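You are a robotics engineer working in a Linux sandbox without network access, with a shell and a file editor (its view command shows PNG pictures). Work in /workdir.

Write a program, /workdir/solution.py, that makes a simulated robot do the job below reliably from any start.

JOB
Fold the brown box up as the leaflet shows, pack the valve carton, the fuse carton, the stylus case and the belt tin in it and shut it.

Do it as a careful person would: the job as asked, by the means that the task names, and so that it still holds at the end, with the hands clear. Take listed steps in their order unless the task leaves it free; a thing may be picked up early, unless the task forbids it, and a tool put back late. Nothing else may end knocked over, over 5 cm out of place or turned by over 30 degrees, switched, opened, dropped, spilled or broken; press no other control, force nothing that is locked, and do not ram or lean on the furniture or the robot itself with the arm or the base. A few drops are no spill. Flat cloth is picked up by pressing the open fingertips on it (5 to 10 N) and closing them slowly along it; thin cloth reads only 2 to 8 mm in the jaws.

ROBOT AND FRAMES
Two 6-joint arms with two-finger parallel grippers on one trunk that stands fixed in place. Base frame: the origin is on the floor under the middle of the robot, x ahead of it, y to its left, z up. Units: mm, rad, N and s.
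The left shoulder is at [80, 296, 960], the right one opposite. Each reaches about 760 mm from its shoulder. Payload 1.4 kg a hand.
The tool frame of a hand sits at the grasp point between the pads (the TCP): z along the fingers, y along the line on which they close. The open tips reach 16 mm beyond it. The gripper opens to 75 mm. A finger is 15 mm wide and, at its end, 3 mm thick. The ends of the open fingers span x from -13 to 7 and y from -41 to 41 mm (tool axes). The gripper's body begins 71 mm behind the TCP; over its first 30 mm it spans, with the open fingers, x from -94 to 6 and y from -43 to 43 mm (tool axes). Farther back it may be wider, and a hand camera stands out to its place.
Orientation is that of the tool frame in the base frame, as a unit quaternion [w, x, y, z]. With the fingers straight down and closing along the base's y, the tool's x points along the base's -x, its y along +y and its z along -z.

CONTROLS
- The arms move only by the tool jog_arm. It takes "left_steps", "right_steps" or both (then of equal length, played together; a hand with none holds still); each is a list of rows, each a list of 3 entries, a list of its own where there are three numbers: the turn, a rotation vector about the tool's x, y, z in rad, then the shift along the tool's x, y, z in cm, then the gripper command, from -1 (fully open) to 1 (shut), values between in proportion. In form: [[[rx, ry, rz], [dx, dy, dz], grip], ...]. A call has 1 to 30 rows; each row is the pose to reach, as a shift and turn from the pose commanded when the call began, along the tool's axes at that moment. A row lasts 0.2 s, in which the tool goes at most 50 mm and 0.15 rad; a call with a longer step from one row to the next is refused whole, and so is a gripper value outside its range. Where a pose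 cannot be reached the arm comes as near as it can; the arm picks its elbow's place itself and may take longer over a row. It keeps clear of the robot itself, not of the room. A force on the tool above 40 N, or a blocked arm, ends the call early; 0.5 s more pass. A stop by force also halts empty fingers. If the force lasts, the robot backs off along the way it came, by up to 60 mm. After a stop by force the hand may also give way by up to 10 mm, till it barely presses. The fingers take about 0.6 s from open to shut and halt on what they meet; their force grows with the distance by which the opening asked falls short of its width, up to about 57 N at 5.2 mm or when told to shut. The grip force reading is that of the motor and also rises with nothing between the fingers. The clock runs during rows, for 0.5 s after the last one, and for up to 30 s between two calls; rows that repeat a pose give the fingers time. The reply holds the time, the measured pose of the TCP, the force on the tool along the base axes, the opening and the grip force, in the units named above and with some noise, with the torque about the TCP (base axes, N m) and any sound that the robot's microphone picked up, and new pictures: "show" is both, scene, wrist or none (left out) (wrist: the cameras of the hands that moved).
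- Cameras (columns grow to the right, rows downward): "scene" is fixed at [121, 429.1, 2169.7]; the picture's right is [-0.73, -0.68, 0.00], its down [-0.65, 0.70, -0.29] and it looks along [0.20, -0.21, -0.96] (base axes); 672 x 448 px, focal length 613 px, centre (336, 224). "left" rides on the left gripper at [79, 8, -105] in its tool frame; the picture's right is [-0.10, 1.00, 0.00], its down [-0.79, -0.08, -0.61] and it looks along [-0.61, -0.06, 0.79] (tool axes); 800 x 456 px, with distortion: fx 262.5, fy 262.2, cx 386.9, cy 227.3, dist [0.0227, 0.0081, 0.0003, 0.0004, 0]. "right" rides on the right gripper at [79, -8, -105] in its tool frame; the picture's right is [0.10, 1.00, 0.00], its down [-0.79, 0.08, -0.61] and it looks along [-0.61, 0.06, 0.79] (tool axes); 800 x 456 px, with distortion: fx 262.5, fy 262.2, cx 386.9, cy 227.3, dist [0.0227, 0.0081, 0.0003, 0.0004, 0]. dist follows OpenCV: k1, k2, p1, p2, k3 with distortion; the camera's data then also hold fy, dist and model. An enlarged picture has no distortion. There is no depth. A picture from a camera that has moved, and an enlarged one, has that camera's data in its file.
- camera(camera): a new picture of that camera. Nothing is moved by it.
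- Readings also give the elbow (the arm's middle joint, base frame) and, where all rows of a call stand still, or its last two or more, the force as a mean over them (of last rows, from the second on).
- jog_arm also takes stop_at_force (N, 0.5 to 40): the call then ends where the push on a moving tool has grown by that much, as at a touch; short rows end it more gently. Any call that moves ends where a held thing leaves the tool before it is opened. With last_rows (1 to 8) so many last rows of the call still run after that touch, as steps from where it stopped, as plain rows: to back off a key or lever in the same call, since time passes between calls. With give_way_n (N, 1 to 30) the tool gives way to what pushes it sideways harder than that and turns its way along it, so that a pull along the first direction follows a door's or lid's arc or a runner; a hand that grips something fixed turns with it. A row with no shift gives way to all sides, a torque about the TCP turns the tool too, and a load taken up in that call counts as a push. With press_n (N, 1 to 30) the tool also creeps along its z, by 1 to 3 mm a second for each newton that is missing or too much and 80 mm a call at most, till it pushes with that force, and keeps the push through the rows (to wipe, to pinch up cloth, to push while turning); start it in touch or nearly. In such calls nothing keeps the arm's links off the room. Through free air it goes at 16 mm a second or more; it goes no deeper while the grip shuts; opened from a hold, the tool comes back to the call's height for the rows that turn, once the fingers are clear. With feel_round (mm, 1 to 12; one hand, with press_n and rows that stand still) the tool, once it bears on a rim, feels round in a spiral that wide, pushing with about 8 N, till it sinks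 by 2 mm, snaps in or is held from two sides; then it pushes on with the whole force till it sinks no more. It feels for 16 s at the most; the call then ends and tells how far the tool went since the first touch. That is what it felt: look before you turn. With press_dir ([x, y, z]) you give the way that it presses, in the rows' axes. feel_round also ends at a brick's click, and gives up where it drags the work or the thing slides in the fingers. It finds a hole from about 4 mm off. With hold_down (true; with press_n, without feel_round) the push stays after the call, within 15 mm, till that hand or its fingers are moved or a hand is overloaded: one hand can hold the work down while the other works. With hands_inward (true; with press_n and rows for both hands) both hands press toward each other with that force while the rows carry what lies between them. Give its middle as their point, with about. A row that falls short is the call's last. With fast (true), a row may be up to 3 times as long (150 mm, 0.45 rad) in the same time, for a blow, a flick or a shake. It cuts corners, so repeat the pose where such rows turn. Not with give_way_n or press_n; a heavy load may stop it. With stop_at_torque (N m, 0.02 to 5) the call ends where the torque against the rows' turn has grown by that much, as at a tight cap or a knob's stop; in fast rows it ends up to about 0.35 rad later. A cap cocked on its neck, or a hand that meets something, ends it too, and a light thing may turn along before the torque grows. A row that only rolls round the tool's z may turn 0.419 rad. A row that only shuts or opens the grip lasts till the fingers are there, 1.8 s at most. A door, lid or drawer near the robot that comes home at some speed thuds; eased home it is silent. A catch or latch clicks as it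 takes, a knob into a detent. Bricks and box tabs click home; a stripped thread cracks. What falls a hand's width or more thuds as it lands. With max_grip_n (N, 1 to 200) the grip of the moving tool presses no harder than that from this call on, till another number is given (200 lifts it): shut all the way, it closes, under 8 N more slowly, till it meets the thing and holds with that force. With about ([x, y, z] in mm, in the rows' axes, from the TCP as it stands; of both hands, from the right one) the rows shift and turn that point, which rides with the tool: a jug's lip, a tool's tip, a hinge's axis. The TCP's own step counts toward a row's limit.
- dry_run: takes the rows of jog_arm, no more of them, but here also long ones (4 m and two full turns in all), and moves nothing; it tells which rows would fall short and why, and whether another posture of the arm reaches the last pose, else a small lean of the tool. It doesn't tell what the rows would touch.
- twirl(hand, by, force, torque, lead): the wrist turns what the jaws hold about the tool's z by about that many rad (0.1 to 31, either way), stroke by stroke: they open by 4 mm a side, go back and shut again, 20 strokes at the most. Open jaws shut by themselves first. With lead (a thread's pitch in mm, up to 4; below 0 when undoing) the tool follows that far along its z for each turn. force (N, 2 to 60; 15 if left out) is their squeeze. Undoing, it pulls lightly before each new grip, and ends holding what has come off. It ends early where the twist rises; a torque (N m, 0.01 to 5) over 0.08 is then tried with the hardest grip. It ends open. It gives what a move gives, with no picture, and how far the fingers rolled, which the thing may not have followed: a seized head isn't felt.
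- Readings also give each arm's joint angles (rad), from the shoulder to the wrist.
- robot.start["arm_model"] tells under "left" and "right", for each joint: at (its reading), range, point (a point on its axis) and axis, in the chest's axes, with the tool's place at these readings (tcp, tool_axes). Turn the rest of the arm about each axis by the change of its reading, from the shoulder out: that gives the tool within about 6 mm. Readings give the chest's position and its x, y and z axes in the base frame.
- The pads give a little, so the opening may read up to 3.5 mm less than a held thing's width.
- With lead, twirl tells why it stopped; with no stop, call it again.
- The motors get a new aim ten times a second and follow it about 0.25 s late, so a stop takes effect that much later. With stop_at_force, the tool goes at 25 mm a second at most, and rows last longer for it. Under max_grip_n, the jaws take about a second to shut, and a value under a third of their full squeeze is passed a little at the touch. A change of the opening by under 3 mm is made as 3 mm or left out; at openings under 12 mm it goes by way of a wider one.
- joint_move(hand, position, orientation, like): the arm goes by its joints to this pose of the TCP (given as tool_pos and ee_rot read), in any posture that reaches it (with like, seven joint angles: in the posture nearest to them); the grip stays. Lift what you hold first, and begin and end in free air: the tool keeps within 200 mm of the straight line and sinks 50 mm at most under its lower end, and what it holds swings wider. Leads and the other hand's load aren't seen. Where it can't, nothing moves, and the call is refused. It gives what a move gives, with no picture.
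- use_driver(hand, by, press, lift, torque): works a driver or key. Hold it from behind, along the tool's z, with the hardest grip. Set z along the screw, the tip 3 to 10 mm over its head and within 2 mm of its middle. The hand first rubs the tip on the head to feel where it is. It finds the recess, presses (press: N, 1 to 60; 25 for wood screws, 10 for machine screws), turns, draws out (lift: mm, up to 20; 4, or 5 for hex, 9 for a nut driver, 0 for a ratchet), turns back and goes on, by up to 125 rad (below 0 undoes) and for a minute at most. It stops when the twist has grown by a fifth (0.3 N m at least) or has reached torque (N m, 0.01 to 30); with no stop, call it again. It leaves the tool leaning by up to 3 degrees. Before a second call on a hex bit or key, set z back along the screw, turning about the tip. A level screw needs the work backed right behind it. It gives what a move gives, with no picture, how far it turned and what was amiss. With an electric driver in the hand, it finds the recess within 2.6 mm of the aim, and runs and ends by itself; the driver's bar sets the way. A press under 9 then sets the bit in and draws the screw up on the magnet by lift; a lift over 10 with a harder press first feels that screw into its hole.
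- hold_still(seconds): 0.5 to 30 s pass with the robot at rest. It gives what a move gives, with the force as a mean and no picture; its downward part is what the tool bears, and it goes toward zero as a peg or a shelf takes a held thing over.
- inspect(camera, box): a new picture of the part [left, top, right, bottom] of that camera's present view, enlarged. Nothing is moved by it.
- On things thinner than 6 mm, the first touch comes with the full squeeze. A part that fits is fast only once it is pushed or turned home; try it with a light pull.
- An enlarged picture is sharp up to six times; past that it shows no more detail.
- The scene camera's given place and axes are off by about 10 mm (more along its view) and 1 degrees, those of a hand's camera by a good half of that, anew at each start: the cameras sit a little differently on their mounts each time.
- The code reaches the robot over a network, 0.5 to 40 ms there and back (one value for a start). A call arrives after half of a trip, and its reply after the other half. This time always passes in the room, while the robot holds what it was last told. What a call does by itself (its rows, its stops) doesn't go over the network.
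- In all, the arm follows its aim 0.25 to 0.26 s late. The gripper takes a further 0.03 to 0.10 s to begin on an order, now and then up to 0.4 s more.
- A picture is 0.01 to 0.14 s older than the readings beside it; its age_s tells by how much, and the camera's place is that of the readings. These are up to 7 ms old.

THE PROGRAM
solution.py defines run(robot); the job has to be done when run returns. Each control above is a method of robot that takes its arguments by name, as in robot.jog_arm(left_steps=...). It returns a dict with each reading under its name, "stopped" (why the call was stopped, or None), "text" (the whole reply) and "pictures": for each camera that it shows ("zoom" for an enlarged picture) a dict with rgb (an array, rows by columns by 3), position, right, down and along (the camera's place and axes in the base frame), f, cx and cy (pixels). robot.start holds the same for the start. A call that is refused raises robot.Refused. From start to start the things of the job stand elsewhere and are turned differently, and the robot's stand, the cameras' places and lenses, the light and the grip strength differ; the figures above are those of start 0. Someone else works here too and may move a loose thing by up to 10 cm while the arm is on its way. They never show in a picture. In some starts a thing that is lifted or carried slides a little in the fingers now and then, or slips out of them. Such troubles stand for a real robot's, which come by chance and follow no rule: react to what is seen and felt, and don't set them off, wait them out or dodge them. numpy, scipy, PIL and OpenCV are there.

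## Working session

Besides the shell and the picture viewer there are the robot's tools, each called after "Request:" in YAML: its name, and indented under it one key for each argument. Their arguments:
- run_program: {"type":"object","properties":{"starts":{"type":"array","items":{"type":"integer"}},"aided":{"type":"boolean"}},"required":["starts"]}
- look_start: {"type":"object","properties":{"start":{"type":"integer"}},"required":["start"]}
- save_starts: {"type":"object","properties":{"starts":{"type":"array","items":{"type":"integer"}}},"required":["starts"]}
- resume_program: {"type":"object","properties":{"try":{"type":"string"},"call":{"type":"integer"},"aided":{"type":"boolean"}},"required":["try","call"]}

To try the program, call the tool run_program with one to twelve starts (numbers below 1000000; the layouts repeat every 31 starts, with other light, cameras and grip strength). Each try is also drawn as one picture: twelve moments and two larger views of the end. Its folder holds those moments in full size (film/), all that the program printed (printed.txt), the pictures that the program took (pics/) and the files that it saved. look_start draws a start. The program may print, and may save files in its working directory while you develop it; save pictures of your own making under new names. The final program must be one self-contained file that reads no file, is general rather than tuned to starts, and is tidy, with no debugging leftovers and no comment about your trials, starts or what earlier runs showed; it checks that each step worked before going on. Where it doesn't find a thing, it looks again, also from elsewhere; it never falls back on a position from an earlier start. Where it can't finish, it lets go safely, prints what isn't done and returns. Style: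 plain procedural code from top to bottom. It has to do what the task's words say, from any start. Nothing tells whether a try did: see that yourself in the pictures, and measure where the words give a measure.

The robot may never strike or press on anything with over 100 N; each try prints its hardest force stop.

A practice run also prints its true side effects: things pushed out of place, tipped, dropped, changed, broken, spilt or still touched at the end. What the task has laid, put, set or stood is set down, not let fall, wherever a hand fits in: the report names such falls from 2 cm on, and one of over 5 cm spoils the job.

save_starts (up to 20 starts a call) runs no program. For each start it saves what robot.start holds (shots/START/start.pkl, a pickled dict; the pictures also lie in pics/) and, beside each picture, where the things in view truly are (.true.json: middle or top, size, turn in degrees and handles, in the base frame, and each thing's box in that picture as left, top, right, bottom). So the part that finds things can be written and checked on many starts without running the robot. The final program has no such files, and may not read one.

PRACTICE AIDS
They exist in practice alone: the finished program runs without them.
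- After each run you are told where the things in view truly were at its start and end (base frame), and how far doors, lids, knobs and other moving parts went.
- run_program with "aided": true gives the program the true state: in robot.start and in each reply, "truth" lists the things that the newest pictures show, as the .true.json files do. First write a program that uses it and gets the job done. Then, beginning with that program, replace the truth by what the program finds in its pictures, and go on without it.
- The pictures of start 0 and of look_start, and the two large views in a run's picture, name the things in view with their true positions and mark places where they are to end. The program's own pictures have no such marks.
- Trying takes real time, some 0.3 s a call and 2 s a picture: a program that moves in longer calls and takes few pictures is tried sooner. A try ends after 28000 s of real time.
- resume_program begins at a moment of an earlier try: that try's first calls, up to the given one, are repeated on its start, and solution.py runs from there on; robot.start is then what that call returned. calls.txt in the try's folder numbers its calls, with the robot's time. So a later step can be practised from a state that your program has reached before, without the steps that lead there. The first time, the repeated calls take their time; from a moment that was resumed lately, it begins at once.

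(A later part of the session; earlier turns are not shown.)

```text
truly, at the end (base frame, mm): brown box middle [394.0, 100.0, 741.0], turned 1.0 degrees; brown box inside top [394.0, 101.0, 743.0], turned 1.0 degrees; brown box left back ear middle [323.0, 164.0, 766.0], turned to 89.4 degrees (shut 90.0, open 0.0); brown box back wall middle [392.0, 170.0, 766.0], turned to 87.6 degrees (shut 90.0, open 0.0); brown box left lid wing middle [302.0, 103.0, 768.0], turned to 93.0 degrees (shut 90.0, open 0.0); brown box left side middle [297.0, 98.0, 766.0], turned to 89.7 degrees (shut 90.0, open 0.0); brown box lid middle [393.0, 107.0, 786.0], turned to 95.4 degrees (shut 90.0, open 0.0); order board middle [526.0, -249.0, 745.0], turned 89.0 degrees; putty tin middle [570.0, -425.0, 757.0], turned -100.0 degrees; brown box left front ear middle [327.0, 33.0, 766.0], turned to 89.6 degrees (shut 90.0, open 0.0); brown box wall top middle [395.0, 34.0, 789.0], turned to 91.8 degrees (shut 90.0, open 0.0); brown box lid flap middle [395.0, 42.0, 763.0], turned to 84.3 degrees (shut 90.0, open 0.0); brown box right side middle [490.0, 102.0, 766.0], turned to 89.7 degrees (shut 90.0, open 0.0); brown box inner wall middle [395.0, 38.0, 766.0], turned to 87.3 degrees (shut 90.0, open 0.0); brown box front wall middle [395.0, 30.0, 766.0], turned to 89.4 degrees (shut 90.0, open 0.0)
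truly, parts that move: brown box left back ear turns from 90 (shut) to 0 (open) degrees: 0 at the start, -2 to 140.8 on the way, 89.4 at the end; brown box left side turns from 90 (shut) to 0 (open) degrees: 0 at the start, 0 to 136.1 on the way, 89.7 at the end; brown box left lid wing turns from 90 (shut) to 0 (open) degrees: 0 at the start, 0 to 169.3 on the way, 93 at the end; brown box back wall turns from 90 (shut) to 0 (open) degrees: -0 at the start, -0.7 to 90.5 on the way, 87.6 at the end; brown box left front ear turns from 90 (shut) to 0 (open) degrees: -0 at the start, -1.9 to 138.7 on the way, 89.6 at the end; brown box lid turns from 90 (shut) to 0 (open) degrees: -0 at the start, -0.6 to 95.4 on the way, 95.4 at the end; brown box front wall turns from 90 (shut) to 0 (open) degrees: -0 at the start, -5.1 to 91.3 on the way, 89.4 at the end; brown box lid flap turns from 90 (shut) to 0 (open) degrees: 0 at the start, 0 to 118.5 on the way, 84.3 at the end
While trying to fold the right side up: a move ended early: stopped in row 6 (left hand): the arm was blocked (hand on something outside); the commanded pose is now the measured one
0:37 1:45 2:67 3:59 4:35 5:50 6:4 7:38 8:52 9:22 10:23 11:16 12:12 13:14 14:14 15:15 16:6 real 1160s cpu 103s

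start 19: the program ran to its end; ended at 1247 s after 543 calls; force stops 0; side effects: none; picture: runs/090_start19/film.png
truly, at the start (base frame, mm): brown box middle [379.0, 262.0, 741.0], turned 21.0 degrees; valve carton middle [489.0, -73.0, 762.0], turned 98.0 degrees; brown box inside top [379.0, 264.0, 743.0], turned 21.0 degrees; fuse carton middle [418.0, -51.0, 762.0], turned 83.0 degrees; stylus case middle [350.0, -88.0, 760.0], turned 104.0 degrees; belt tin middle [274.0, -61.0, 759.0], turned 92.0 degrees; brown box front wall middle [413.0, 175.0, 741.0], turned to -0.0 degrees (shut 90.0, open 0.0); brown box left side middle [267.0, 219.0, 741.0], turned to 0.0 degrees (shut 90.0, open 0.0); brown box left front ear middle [301.0, 130.0, 741.0], turned to -0.0 degrees (shut 90.0, open 0.0); brown box wall top middle [423.0, 150.0, 741.0], turned to -0.0 degrees (shut 90.0, open 0.0); brown box inner wall middle [433.0, 125.0, 741.0], turned to -0.0 degrees (shut 90.0, open 0.0); brown box back wall middle [346.0, 349.0, 741.0], turned to -0.0 degrees (shut 90.0, open 0.0); brown box left back ear middle [234.0, 305.0, 741.0], turned to 0.0 degrees (shut 90.0, open 0.0); brown box right side middle [492.0, 306.0, 741.0], turned to 0.0 degrees (shut 90.0, open 0.0); brown box right front ear middle [526.0, 217.0, 741.0], turned to -0.0 degrees (shut 90.0, open 0.0); putty tin middle [470.0, -275.0, 757.0], turned -100.0 degrees
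truly, at the end (base frame, mm): brown box middle [381.0, 146.0, 741.0], turned -10.0 degrees; valve carton middle [328.0, 167.0, 755.0], turned 79.0 degrees; brown box inside top [381.0, 148.0, 743.0], turned -10.0 degrees; fuse carton middle [435.0, 147.0, 755.0], turned 78.0 degrees; stylus case middle [377.0, 129.0, 753.0], turned 79.0 degrees; belt tin middle [274.0, -61.0, 759.0], turned 92.0 degrees; brown box left lid wing middle [318.0, 304.0, 827.0], turned to 95.9 degrees (shut 90.0, open 0.0); brown box lid flap middle [416.0, 339.0, 878.0], turned to 53.3 degrees (shut 90.0, open 0.0); brown box lid middle [409.0, 299.0, 812.0], turned to 16.1 degrees (shut 90.0, open 0.0); brown box left back ear middle [325.0, 227.0, 766.0], turned to 82.9 degrees (shut 90.0, open 0.0); brown box left side middle [286.0, 164.0, 766.0], turned to 88.9 degrees (shut 90.0, open 0.0); brown box back wall middle [397.0, 235.0, 754.0], turned to 30.3 degrees (shut 90.0, open 0.0); brown box right lid wing middle [496.0, 272.0, 827.0], turned to 94.8 degrees (shut 90.0, open 0.0); putty tin middle [470.0, -275.0, 757.0], turned -100.0 degrees; brown box right back ear middle [463.0, 202.0, 766.0], turned to 83.0 degrees (shut 90.0, open 0.0); brown box left front ear middle [303.0, 94.0, 766.0], turned to 89.6 degrees (shut 90.0, open 0.0)
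truly, parts that move: brown box front wall turns from 90 (shut) to 0 (open) degrees: -0 at the start, -3.7 to 91.1 on the way, 89.4 at the end; brown box left side turns from 90 (shut) to 0 (open) degrees: 0 at the start, 0 to 136 on the way, 88.9 at the end; brown box left front ear turns from 90 (shut) to 0 (open) degrees: -0 at the start, -1.8 to 140 on the way, 89.6 at the end; brown box wall top turns from 90 (shut) to 0 (open) degrees: -0 at the start, -0.1 to 97.9 on the way, 82.9 at the end; brown box inner wall turns from 90 (shut) to 0 (open) degrees: -0 at the start, -0 to 107 on the way, 96.2 at the end; brown box back wall turns from 90 (shut) to 0 (open) degrees: -0 at the start, -0.7 to 84.4 on the way, 30.3 at the end; brown box left back ear turns from 90 (shut) to 0 (open) degrees: 0 at the start, -1.8 to 139.5 on the way, 82.9 at the end; brown box right side turns from 90 (shut) to 0 (open) degrees: 0 at the start, 0 to 136.8 on the way, 88.9 at the end
While trying to pack the belt tin: a move ended early: row 4 (row 4: the arm would meet the robot's body; short by 6.0 mm and 0.0 rad)
While trying to pack the belt tin: a move ended early: row 4 (row 4: the arm would meet the robot's body; short by 6.0 mm and 0.0 rad)
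While trying to pack the belt tin: a move ended early: row 4 (row 4: the arm would meet the robot's body; short by 7.0 mm and 0.0 rad)
While trying to pack the belt tin: a move ended early: row 4 (row 4: the arm would meet the robot's body; short by 6.0 mm and 0.0 rad)
While trying to pack the belt tin: a move ended early: row 4 (row 4: the arm would meet the robot's body; short by 6.0 mm and 0.0 rad)
While trying to pack the belt tin: a move ended early: row 4 (row 4: the arm would meet the robot's body; short by 7.0 mm and 0.0 rad)
Not done: pack the belt tin; shut the lid; press the lid and the tabs home.
0:37 1:43 2:26 3:59 4:29 5:56 6:4 7:45 8:54 9:22 10:23 11:24 12:12 13:24 14:79 FAILED real 1209s cpu 124s

start 22: the program ran to its end; ended at 1369 s after 571 calls; force stops 0; side effects: none; picture: runs/090_start22/film.png
truly, at the start (base frame, mm): brown box middle [507.0, 144.0, 741.0], turned -23.0 degrees; valve carton middle [597.0, -176.0, 762.0], turned 85.0 degrees; brown box inside top [508.0, 146.0, 743.0], turned -23.0 degrees; fuse carton middle [533.0, -139.0, 762.0], turned 70.0 degrees; stylus case middle [458.0, -160.0, 760.0], turned 91.0 degrees; belt tin middle [390.0, -116.0, 759.0], turned 79.0 degrees; brown box left side middle [396.0, 191.0, 741.0], turned to 0.0 degrees (shut 90.0, open 0.0); brown box left front ear middle [359.0, 103.0, 741.0], turned to -0.0 degrees (shut 90.0, open 0.0); brown box left back ear middle [432.0, 276.0, 741.0], turned to 0.0 degrees (shut 90.0, open 0.0); brown box front wall middle [471.0, 58.0, 741.0], turned to -0.0 degrees (shut 90.0, open 0.0); brown box wall top middle [460.0, 33.0, 741.0], turned to -0.0 degrees (shut 90.0, open 0.0); brown box inner wall middle [450.0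, 8.0, 741.0], turned to -0.0 degrees (shut 90.0, open 0.0); brown box back wall middle [543.0, 230.0, 741.0], turned to -0.0 degrees (shut 90.0, open 0.0); brown box left lid wing middle [477.0, 356.0, 741.0], turned to 0.0 degrees (shut 90.0, open 0.0); brown box lid middle [577.0, 311.0, 741.0], turned to -0.0 degrees (shut 90.0, open 0.0); brown box right side middle [618.0, 97.0, 741.0], turned to 0.0 degrees (shut 90.0, open 0.0)
truly, at the end (base frame, mm): brown box middle [382.0, 72.0, 741.0], turned -5.0 degrees; brown box inside top [382.0, 74.0, 743.0], turned -5.0 degrees; brown box left back ear middle [317.0, 143.0, 766.0], turned to 89.4 degrees (shut 90.0, open 0.0); brown box back wall middle [387.0, 142.0, 766.0], turned to 87.6 degrees (shut 90.0, open 0.0); brown box left lid wing middle [291.0, 84.0, 768.0], turned to 93.4 degrees (shut 90.0, open 0.0); brown box left side middle [285.0, 80.0, 766.0], turned to 89.7 degrees (shut 90.0, open 0.0); brown box lid middle [382.0, 79.0, 786.0], turned to 95.3 degrees (shut 90.0, open 0.0); putty tin middle [570.0, -375.0, 757.0], turned -100.0 degrees; order board middle [486.0, -145.0, 745.0], turned 79.0 degrees; brown box left front ear middle [309.0, 12.0, 766.0], turned to 89.6 degrees (shut 90.0, open 0.0); brown box wall top middle [376.0, 6.0, 789.0], turned to 92.3 degrees (shut 90.0, open 0.0); brown box front wall middle [376.0, 3.0, 766.0], turned to 89.4 degrees (shut 90.0, open 0.0); brown box lid flap middle [377.0, 14.0, 763.0], turned to 84.3 degrees (shut 90.0, open 0.0); brown box right side middle [478.0, 64.0, 766.0], turned to 89.7 degrees (shut 90.0, open 0.0); brown box inner wall middle [377.0, 10.0, 766.0], turned to 86.9 degrees (shut 90.0, open 0.0)
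truly, parts that move: brown box left side turns from 90 (shut) to 0 (open) degrees: 0 at the start, 0 to 136.7 on the way, 89.7 at the end; brown box left front ear turns from 90 (shut) to 0 (open) degrees: -0 at the start, -2.3 to 139.8 on the way, 89.6 at the end; brown box left back ear turns from 90 (shut) to 0 (open) degrees: 0 at the start, -2.3 to 139.2 on the way, 89.4 at the end; brown box front wall turns from 90 (shut) to 0 (open) degrees: -0 at the start, -3.7 to 91.4 on the way, 89.4 at the end; brown box wall top turns from 90 (shut) to 0 (open) degrees: -0 at the start, -0.2 to 97.3 on the way, 92.3 at the end; brown box inner wall turns from 90 (shut) to 0 (open) degrees: -0 at the start, -0 to 105.9 on the way, 86.9 at the end; brown box back wall turns from 90 (shut) to 0 (open) degrees: -0 at the start, -0.7 to 90.7 on the way, 87.6 at the end; brown box left lid wing turns from 90 (shut) to 0 (open) degrees: 0 at the start, 0 to 168.7 on the way, 93.4 at the end
While trying to fold the left wing: the left hand did not get hold of the left lid wing
While trying to fold the left wing: the left hand did not get hold of the left lid wing
While trying to fold the left wing: the left hand did not get hold of the left lid wing
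0:37 1:63 2:37 3:59 4:33 5:48 6:4 7:119 8:54 9:22 10:23 11:14 12:12 13:12 14:12 15:15 16:6 real 1271s cpu 106s

start 28: the program ran to its end; ended at 1111 s after 462 calls; force stops 0; side effects: none; picture: runs/090_start28/film.png
truly, at the start (base frame, mm): brown box middle [432.0, 262.0, 741.0], turned -38.0 degrees; valve carton middle [362.0, -67.0, 762.0], turned -92.0 degrees; brown box inside top [433.0, 263.0, 743.0], turned -38.0 degrees; fuse carton middle [428.0, -102.0, 762.0], turned -107.0 degrees; stylus case middle [502.0, -76.0, 760.0], turned -86.0 degrees; belt tin middle [573.0, -116.0, 759.0], turned -98.0 degrees; brown box front wall middle [375.0, 188.0, 741.0], turned to -0.0 degrees (shut 90.0, open 0.0); brown box wall top middle [358.0, 167.0, 741.0], turned to -0.0 degrees (shut 90.0, open 0.0); brown box inner wall middle [341.0, 145.0, 741.0], turned to 0.0 degrees (shut 90.0, open 0.0); brown box left front ear middle [279.0, 261.0, 741.0], turned to -0.0 degrees (shut 90.0, open 0.0); brown box left side middle [337.0, 336.0, 741.0], turned to 0.0 degrees (shut 90.0, open 0.0); brown box right front ear middle [469.0, 113.0, 741.0], turned to -0.0 degrees (shut 90.0, open 0.0); brown box right side middle [527.0, 188.0, 741.0], turned to 0.0 degrees (shut 90.0, open 0.0); brown box back wall middle [489.0, 335.0, 741.0], turned to -0.0 degrees (shut 90.0, open 0.0); brown box left back ear middle [394.0, 409.0, 741.0], turned to 0.0 degrees (shut 90.0, open 0.0); brown box right back ear middle [584.0, 261.0, 741.0], turned to 0.0 degrees (shut 90.0, open 0.0)
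truly, at the end (base frame, mm): brown box middle [380.0, 105.0, 741.0], turned -4.0 degrees; brown box inside top [380.0, 107.0, 743.0], turned -4.0 degrees; brown box left back ear middle [315.0, 176.0, 766.0], turned to 89.4 degrees (shut 90.0, open 0.0); brown box back wall middle [385.0, 175.0, 766.0], turned to 87.6 degrees (shut 90.0, open 0.0); brown box left lid wing middle [289.0, 117.0, 768.0], turned to 92.4 degrees (shut 90.0, open 0.0); brown box left side middle [283.0, 112.0, 766.0], turned to 89.7 degrees (shut 90.0, open 0.0); brown box lid middle [380.0, 112.0, 786.0], turned to 95.4 degrees (shut 90.0, open 0.0); brown box left front ear middle [308.0, 45.0, 766.0], turned to 89.6 degrees (shut 90.0, open 0.0); putty tin middle [570.0, -325.0, 757.0], turned -100.0 degrees; brown box wall top middle [375.0, 40.0, 790.0], turned to 84.4 degrees (shut 90.0, open 0.0); brown box lid flap middle [375.0, 48.0, 763.0], turned to 84.3 degrees (shut 90.0, open 0.0); brown box inner wall middle [375.0, 43.0, 767.0], turned to 94.7 degrees (shut 90.0, open 0.0); brown box right side middle [476.0, 99.0, 766.0], turned to 89.7 degrees (shut 90.0, open 0.0); brown box front wall middle [375.0, 36.0, 766.0], turned to 89.4 degrees (shut 90.0, open 0.0); order board middle [475.0, -93.0, 745.0], turned -98.0 degrees
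truly, parts that move: brown box front wall turns from 90 (shut) to 0 (open) degrees: -0 at the start, -2.3 to 91 on the way, 89.4 at the end; brown box wall top turns from 90 (shut) to 0 (open) degrees: -0 at the start, -0.1 to 98.2 on the way, 84.4 at the end; brown box inner wall turns from 90 (shut) to 0 (open) degrees: 0 at the start, 0 to 106.8 on the way, 94.7 at the end; brown box left front ear turns from 90 (shut) to 0 (open) degrees: -0 at the start, -1.7 to 139.4 on the way, 89.6 at the end; brown box left side turns from 90 (shut) to 0 (open) degrees: 0 at the start, 0 to 135.8 on the way, 89.7 at the end; brown box right front ear turns from 90 (shut) to 0 (open) degrees: -0 at the start, -2.7 to 138.7 on the way, 89.6 at the end; brown box right side turns from 90 (shut) to 0 (open) degrees: 0 at the start, 0 to 136.9 on the way, 89.7 at the end; brown box back wall turns from 90 (shut) to 0 (open) degrees: -0 at the start, -0.7 to 90.5 on the way, 87.6 at the end
0:37 1:27 2:34 3:59 4:29 5:50 6:4 7:38 8:54 9:22 10:23 11:24 12:12 13:14 14:13 15:15 16:6 real 1111s cpu 101s
```

```bash
cd /workdir; ls; ls runs | tail -30; wc -l src/*; cat dev/sm.sh dev/st.sh
```

```text
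__pycache__
bak
dev
fit0.py
geo.py
mk.sh
mk2.sh
pics
rect0.py
runs
shots
solution.py
src
start0
tools_truth.py
080_start14
080_start3
081_start0
081_start14
081_start21
081_start23
081_start26
081_start3
081_start7
081_start9
082_start14
083_start14
084_start9
085_start23
086_start23
087_start23
088_start23
089_start23
090_start1
090_start10
090_start11
090_start13
090_start15
090_start19
090_start22
090_start28
090_start4
090_start5
090_start6
090_start8
   219 src/a_kin.py
   222 src/b_move.py
   274 src/c_box.py
   236 src/d_survey.py
   240 src/e_plan.py
   438 src/f_fold.py
   126 src/g_things.py
   144 src/h_pack.py
    96 src/i_shut.py
    86 src/z_run.py
  2081 total
#!/bin/bash
# sm.sh RUNDIR-prefix [from step] [to step]: only plans, looks, troubles
f=$(ls -d /workdir/runs/$1*| head -1)/log.txt
awk -v a=${2:-0} -v b=${3:-99} '/^==/{n=$2+0} n>=a&&n<=b' $f | grep -v "^#.*[^D] *$\|fit match" | grep "==\|PLAN\|LOOK\|!!\|SPOT\|GRIP\|HEARD\|STOP" | cut -c1-150
#!/bin/bash
# st.sh RUNDIR-prefix from-step [to-step]: compact log
f=$(ls -d /workdir/runs/$1*| head -1)/log.txt
awk -v a=$2 -v b=${3:-$2} '/^==/{n=$2+0} n>=a&&n<=b' $f | grep -v "travel<look [^A-Z]*[LR] d[^]]*] F[^]]*] g[0-9./]*$\|travel<park\|snapshot<[a-z_]*$\|get_clear" | sed 's/<[a-z_]* / /; s/ F\[[^]]*\]//g; s/-0\([] ]\)/0\1/g; s/\(g[0-9]*\)\.[0-9]\/[01]\( \|$\)/\1 /g' | cut -c1-130
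```

```bash
cd /workdir; cat src/a_kin.py src/b_move.py
```

```text
"""Folds a flat mailer box, packs four things in it and shuts it.

Lengths are in mm, forces in N, and angles in degrees except for the arms' joints. The pose of a hand is that of the
middle between its fingertips. The box frame lies on the table under the middle of the box's floor, with +y toward the
lid and +x toward the side called right.
"""
import re
from types import SimpleNamespace

import cv2
import numpy as np
from scipy.optimize import least_squares
from scipy.spatial import ConvexHull
from scipy.spatial.transform import Rotation

S = SimpleNamespace()
X, Y, Z = np.eye(3)
ZERO = np.zeros(3)
TABLE = 740.0


class Setback(Exception):
    """A step did not go as meant; the caller lets go, looks again and tries anew."""


# ---------------------------------------------------------------- geometry

def sin(angle):
    return np.sin(np.radians(angle))


def cos(angle):
    return np.cos(np.radians(angle))


def atan2(y, x):
    return np.degrees(np.arctan2(y, x))


def unit(vector):
    return vector / np.maximum(np.linalg.norm(vector, axis=-1, keepdims=True), 1e-9)


def heading(azimuth):
    return np.array([cos(azimuth), sin(azimuth), 0.0])


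def pose(rotation, place=ZERO):
    T = np.eye(4)
    T[:3, :3], T[:3, 3] = rotation, place
    return T


def shift(vector):
    return pose(np.eye(3), vector)


def raised(T, height):
    return shift(Z * height) @ T


def spin(vector):
    return cv2.Rodrigues(np.asarray(vector, float))[0]


def spin_of(rotation):
    return Rotation.from_matrix(rotation).as_rotvec()


def turn(axis, angle, point=ZERO):
    """The motion that turns by angle about the axis through point."""
    R = spin(np.asarray(axis, float) * np.radians(angle))
    return pose(R, point - R @ point)


def inverse(T):
    return pose(T[:3, :3].T, -T[:3, :3].T @ T[:3, 3])


def moved(T, points):
    return np.asarray(points, float) @ T[:3, :3].T + T[:3, 3]


def between(A, B, share):
    R = A[:3, :3] @ spin(share * spin_of(A[:3, :3].T @ B[:3, :3]))
    return pose(R, A[:3, 3] + share * (B[:3, 3] - A[:3, 3]))


def steps_needed(A, B, length, angle=0.12):
    far = np.linalg.norm(B[:3, 3] - A[:3, 3]) / length
    round_ = np.linalg.norm(spin_of(A[:3, :3].T @ B[:3, :3])) / angle
    return max(1, int(np.ceil(max(far, round_))))


def ramp(count, *ranges):
    """count even steps through each (first, last) pair, without the first values."""
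    return list(zip(*[np.linspace(a, b, count + 1)[1:] for a, b in ranges]))


def on_table(x, y, yaw):
    """The pose, or the array of poses, of something that lies flat on the table."""
    T = np.zeros(np.shape(x) + (4, 4))
    T[..., 0, 0] = T[..., 1, 1] = cos(yaw)
    T[..., 1, 0], T[..., 0, 1] = sin(yaw), -sin(yaw)
    T[..., 0, 3], T[..., 1, 3], T[..., 2, 3] = x, y, TABLE
    T[..., 2, 2] = T[..., 3, 3] = 1
    return T


def planar(T):
    return np.array([T[0, 3], T[1, 3], atan2(T[1, 0], T[0, 0])])


def hand_pose(place, camera_side, lean=0.0, toward=0.0):
    """Fingers down at place, the camera at the azimuth camera_side, the hand leaning toward another azimuth."""
    R = turn(heading(toward + 90), lean) @ turn(Z, camera_side) @ turn(X, 180)
    return pose(R[:3, :3], place)


def slanted(T, slant):
    """The hand leaning toward its camera, the lower corner of the fingertips at the height of their former end."""
    return T @ turn(Y, -slant) @ shift([0, 0, -6 * abs(np.tan(np.radians(slant)))])


# ---------------------------------------------------------------- the arms

HANDS = ('left', 'right')
SIDE = {'left': 1, 'right': -1}
OTHER = {'left': 'right', 'right': 'left'}
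SHOULDER = {hand: np.array([60, 300 * SIDE[hand], 960.4]) for hand in HANDS}
UPPER_ARM, FOREARM, FOREARM_BEND, WRIST_LINK = 263.9, 252.2, 0.240, 74.6
WRIST_TO_TIPS = np.array([43.9, 0, 182.0])
TCP_TO_TIPS = shift([0, 0, 16])
JOINTS = [0, 1, 3, 4, 5, 6]
LOWEST = np.array([-2.583, -1.536, 0.035, -1.536, 0.035, -2.059])
HIGHEST = np.array([3.019, 2.059, 3.054, 1.536, 3.107, 2.059])
STIFFNESS = np.array([80, 80, 80, 18, 11, 11.0]) * 1000
FRICTION_LAG = np.radians([0.15, 0.42, 0.42, 0.42, 0.3, 0.22])


def linkage(hand, q):
    """The pose of the fingertips, and a point on the axis and the axis of each joint."""
    side = SIDE[hand]
    swing = spin(-side * q[0] * Z)
    shoulder = SHOULDER[hand] + 20 * swing[:, 0]
    elbow = shoulder + UPPER_ARM * swing @ spin(q[1] * Y)[:, 2]
    wrist = elbow + FOREARM * swing @ spin((q[1] + q[2] - FOREARM_BEND) * Y)[:, 2]
    pitched = swing @ spin((q[1] + q[2] + q[3]) * Y)
    knuckle = wrist + WRIST_LINK * pitched[:, 2]
    R = pitched @ spin(-side * (q[4] - np.pi / 2) * X) @ spin(-side * q[5] * Z)
    points = np.array([SHOULDER[hand], shoulder, elbow, wrist, knuckle, knuckle])
    axes = np.array([-side * Z, swing[:, 1], swing[:, 1], swing[:, 1], -side * pitched[:, 0], -side * R[:, 2]])
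    return pose(R, knuckle + R @ WRIST_TO_TIPS), points, axes


def as_read(hand, q):
    return linkage(hand, q)[0]


def tips_at(hand, q, errors=None):
    """Where the fingertips truly are at these readings; errors holds the joints' offsets and a shift of the whole."""
    errors = S.errors[hand] if errors is None else errors
    return shift(errors[6:9]) @ as_read(hand, q + np.radians(errors[:6]))


def jacobian(hand, q, at):
    """How a point on the hand moves with each joint, a row to a joint."""
    T, points, axes = linkage(hand, q + np.radians(S.errors[hand][:6]))
    return np.cross(axes, moved(T, at) - points)


def solve_arm(hand, T):
    """The joint angles that give a pose or an array of poses, and how far the elbow is stretched (1: straight)."""
    side, R = SIDE[hand], T[..., :3, :3]
    wx, wy, wz = np.moveaxis(T[..., :3, 3] - R @ WRIST_TO_TIPS - SHOULDER[hand], -1, 0)
    swing = np.arctan2(wy, wx)
    c, s = np.cos(swing)[..., None], np.sin(swing)[..., None]
    out, across, up = c * R[..., 0, :] + s * R[..., 1, :], c * R[..., 1, :] - s * R[..., 0, :], R[..., 2, :]
    pitch = np.arctan2(out[..., 2], up[..., 2]) % (2 * np.pi)
    tilt = -np.arcsin(np.clip(across[..., 2], -1, 1))
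    ahead = np.cos(pitch) * out[..., 0] - np.sin(pitch) * up[..., 0]
    along = np.sin(pitch) * out[..., 0] + np.cos(pitch) * up[..., 0]
    roll = np.arctan2(np.cos(tilt) * across[..., 0] + np.sin(tilt) * along, ahead)
    far, high = np.hypot(wx, wy) - 20 - WRIST_LINK * np.sin(pitch), wz - WRIST_LINK * np.cos(pitch)
    stretch = (far ** 2 + high ** 2 - UPPER_ARM ** 2 - FOREARM ** 2) / (2 * UPPER_ARM * FOREARM)
    bend = np.arccos(np.clip(stretch, -1, 1))
    lift = np.arctan2(far, high) - np.arctan2(FOREARM * np.sin(bend), UPPER_ARM + FOREARM * np.cos(bend))
    elbow = bend + FOREARM_BEND
    q = np.stack([-side * swing, lift, elbow, pitch - lift - elbow, np.pi / 2 - side * tilt, -side * roll], -1)
    return q, stretch


def joints_for(hand, T):
    """The readings at which the fingertips truly are at T, and the room left to the nearest limit (below 0: none)."""
    q, stretch = solve_arm(hand, shift(-S.errors[hand][6:9]) @ T)
    q = q - np.radians(S.errors[hand][:6])
    return q, np.minimum(np.minimum(q - LOWEST, HIGHEST - q).min(-1), 2 * (1 - stretch) - 0.06)


def finger_corners(gap, sign):
    """The hull of one finger in the hand's frame."""
    sections = [(0, -6, 2.3), (-26, -29, 7), (-46, -46, 17), (-70, -88, 32)]
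    corners = [(x, sign * (gap / 2 + y), z) for z, back, thick in sections for x in (6, back) for y in (0, thick)]
    return np.array(corners, float)


def block(xs, ys, zs):
    return np.array([(x, y, z) for x in xs for y in ys for z in zs], float)


PALM = block((-95, 8), (-60, 60), (-84, -130))
WRIST = block((-80, -8), (-36, 36), (-130, -260))
CAMERA = block((0, 100), (-28, 28), (-105, -150))


def hand_parts(gap):
    return [finger_corners(gap, 1), finger_corners(gap, -1), PALM, WRIST, CAMERA]


# ---------------------------------------------------------------- moving

WORLD = np.eye(4)
OPEN, GENTLE = 75.0, 20


def way(T, gap=None, force=ZERO, at=ZERO, rows=1, stride=30):
    """A waypoint: a pose, the opening, the force put on the work and where on the hand it acts, and the pace."""
    return SimpleNamespace(pose=T, gap=gap, force=np.asarray(force, float), at=np.asarray(at, float), rows=rows,
                           stride=stride)


def ask(control, **arguments):
    try:
        reply = getattr(S.robot, control)(**arguments)
    except S.robot.Refused as refusal:
        raise Setback(f'{control} was refused: {refusal}')
    if 'left_tool_pos' in reply:
        S.reading = reply
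    S.heard += str(reply.get('heard', ''))
    return reply


def read_pose(hand):
    rotation = Rotation.from_quat(np.roll(S.reading[hand + '_ee_rot'], -1)).as_matrix()
    return pose(rotation, S.reading[hand + '_tool_pos']) @ TCP_TO_TIPS


def read_joints(hand):
    return solve_arm(hand, read_pose(hand))[0]


def true_pose(hand):
    return tips_at(hand, read_joints(hand))


def opening(hand):
    return S.reading[hand + '_finger_gap']


def squeeze(hand):
    return S.reading[hand + '_gripper_force']


def aim(hand):
    """The pose last aimed at, in the box frame."""
    return inverse(S.box) @ S.aim[hand].pose


def take_over(hand, gap):
    """After a stop, the arm holds the pose that it has got to."""
    S.command[hand], S.joints[hand] = read_pose(hand), read_joints(hand)
    S.aim[hand], S.lag[hand] = way(true_pose(hand), gap), np.zeros(6)


def command_for(hand, T, force, at):
    """The pose to command so that the soft arm, with its offsets and its friction, is at T and pushes with force."""
    q, room = joints_for(hand, T)
    if room < -0.02:
        raise Setback(f'the {hand} arm does not reach {np.round(T[:3, 3])}')
    S.lag[hand] = np.clip(S.lag[hand] + (q - S.joints[hand]) * FRICTION_LAG / FRICTION_LAG[0], -FRICTION_LAG, FRICTION_LAG)
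    S.joints[hand] = q
    bend = jacobian(hand, q, at) @ force / STIFFNESS
    bend *= min(1, 92 / (1e-6 + np.linalg.norm(bend @ jacobian(hand, q, ZERO))))
    return as_read(hand, np.clip(q + S.lag[hand] + bend, LOWEST + 0.003, HIGHEST - 0.003))


def rows_for(hand, waypoints, frame):
    rows = []
    for point in waypoints:
        start = S.aim[hand]
        end = way(frame @ point.pose, start.gap if point.gap is None else point.gap, frame[:3, :3] @ point.force, point.at)
        count = max(point.rows, steps_needed(start.pose, end.pose, point.stride))
        for share in np.arange(1, count + 1) / count:
            target = command_for(hand, between(start.pose, end.pose, share), start.force + share * (end.force - start.force),
                                 start.at + share * (end.at - start.at))
            rows.append((target, start.gap + share * (end.gap - start.gap)))
        S.aim[hand] = end
    return rows


def send(rows, grip):
    """Sends as many of the rows (a pose and a gap for each hand) as fit in a call; tells how many were carried out."""
    steps, served = {hand: [] for hand in rows[0]}, []
    origin = {hand: TCP_TO_TIPS @ inverse(S.command[hand]) for hand in steps}
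    for index, row in enumerate(rows):
        parts = max(steps_needed(S.command[hand], T, 44, 0.14) for hand, (T, _) in row.items())
        if len(served) + parts > 30:
            break
        for hand, (T, gap) in row.items():
            for part in range(1, parts + 1):
                change = origin[hand] @ between(S.command[hand], T, part / parts) @ inverse(TCP_TO_TIPS)
                steps[hand].append([spin_of(change[:3, :3]).tolist(), (change[:3, 3] / 10).tolist(),
                                    float(np.clip(1 - 2 * gap / OPEN, -1, 1))])
            S.command[hand] = T
        served += [index] * parts
    reply = ask('jog_arm', max_grip_n=grip if S.carrying is None else GENTLE, **{hand + '_steps': own for hand, own in steps.items()})
    trouble = reply['stopped'] or ' '.join(str(text) for key, text in reply.items() if 'out of reach' in key)
    if not trouble:
        return served[-1] + 1
    for hand in HANDS if reply['stopped'] else steps:
        S.command[hand] = read_pose(hand)
        S.adrift.add(hand)
    row = re.search(r'row (\d+)', trouble)
    if 'left the tool' in trouble and S.carrying is None:
        return served[min(int(row[1]), len(served)) - 1 if row else -1]
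    for hand in S.adrift:
        take_over(hand, S.aim[hand].gap)
    raise Setback(f'a move ended early: {trouble}')


def play(left=None, right=None, frame=None, grip=200):
    """Takes one hand or both through waypoints, given in the box frame unless another frame is named."""
    frame = S.box if frame is None else frame
    before = dict(S.aim)
    try:
        own = {hand: rows_for(hand, points, frame) for hand, points in zip(HANDS, (left, right)) if points}
    except Setback:
        S.aim = before
        raise
    rows = [{hand: own[hand][min(index, len(own[hand]) - 1)] for hand in own} for index in range(max(map(len, own.values())))]
    for _ in range(len(rows) + 3):
        rows = rows[send(rows, grip):]
        if not rows:
            return
    raise Setback('a move was stopped again and again')


def move(hand, waypoints, **options):
    play(**{hand: waypoints}, **options)


def outward(hand, place):
    """The azimuth from the shoulder to a place."""
    return atan2(place[1] - SHOULDER[hand][1], place[0] - SHOULDER[hand][0])


def eased(hand, T):
    """The pose T, leaning toward the shoulder or away from it as little as the arm needs to reach it."""
    axis = heading(outward(hand, T[:3, 3]) + 90)
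    for lean in (0, -5, 5, -10, 10, -15, 15, -20, 20, -30, 30, -40, -50):
        leaning = turn(axis, lean, T[:3, 3]) @ T
        if joints_for(hand, leaning)[1] > 0.06:
            return leaning
    return T


def at_height(hand, T, height):
    return eased(hand, raised(T, max(0, TABLE + height - T[2, 3])))


def travel(hand, goal, gap=None, height=None, frame=None):
    """Up to a clear height, over to above the goal by the joints, and down to the goal."""
    goal, height = (S.box if frame is None else frame) @ goal, height or clear_height()
    first, last = at_height(hand, S.aim[hand].pose, height), at_height(hand, goal, height)
    q_first, q_last = joints_for(hand, first)[0], joints_for(hand, last)[0]
    count = int(abs(q_last - q_first).max() / 0.3) + 1
    over = [tips_at(hand, q_first + (q_last - q_first) * k / count) for k in range(1, count + 1)]
    path = [way(first)] + [way(at_height(hand, T, height - 5), gap, stride=40) for T in over] + [way(goal), way(goal)]
    move(hand, path, frame=WORLD)


def rest_pose(hand):
    return hand_pose([250, 370 * SIDE[hand], TABLE + 220], 180)


def anchor(hand, T):
    """Goes to T in free air by an absolute move, after which the pose commanded is known exactly."""
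    q = joints_for(hand, T)[0]
    target = as_read(hand, q)
    tcp = target @ inverse(TCP_TO_TIPS)
    ask('joint_move', hand=hand, position=tcp[:3, 3].tolist(), like=np.insert(q, 2, 0).tolist(),
        orientation=np.roll(Rotation.from_matrix(tcp[:3, :3]).as_quat(), 1).tolist())
    S.command[hand], S.joints[hand], S.aim[hand] = target, q, way(T, S.aim[hand].gap)
    S.lag[hand] = np.zeros(6)
    S.adrift.discard(hand)


def park(hand):
    if np.linalg.norm(S.aim[hand].pose[:3, 3] - rest_pose(hand)[:3, 3]) > 20:
        travel(hand, rest_pose(hand), OPEN, max(130, clear_height()), WORLD)
    if hand in S.adrift:
        anchor(hand, rest_pose(hand))


def set_jaws(hand, gap, rows=3):
    move(hand, [way(aim(hand), gap), way(aim(hand), rows=rows)])


def clamp(hand, least, most, what):
    """Shuts the jaws, and makes sure that they hold something of a thickness between least and most."""
    set_jaws(hand, 0)
    if not least <= opening(hand) <= most:
        raise Setback(f'the {hand} hand did not get hold of the {what}')


def let_go(hand, gap):
    set_jaws(hand, gap, 2)
    if opening(hand) < gap - 5:
        set_jaws(hand, gap + 5, 6)
    if opening(hand) < gap - 5:
        raise Setback(f'the {hand} hand did not open')


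def follow(hand, steps, force, most):
    """Takes a hand through (waypoint, direction) steps, pushing harder that way until its fingertip keeps up."""
    for point, direction in steps:
        for _ in range(4):
            move(hand, [way(point.pose, point.gap, point.force + force * direction, point.at, rows=2)])
            push = S.box[:3, :3] @ direction
            behind = (moved(S.aim[hand].pose, point.at) - moved(true_pose(hand), point.at)) @ push
            levers = jacobian(hand, S.joints[hand], point.at) @ push
            force = float(np.clip(force + 0.7 * behind / (levers @ (levers / STIFFNESS)), 0, most))
            if behind < 5 or force >= most:
                break
    return force


def backed_out(T, length):
    return T @ shift([0, 0, -length])
```

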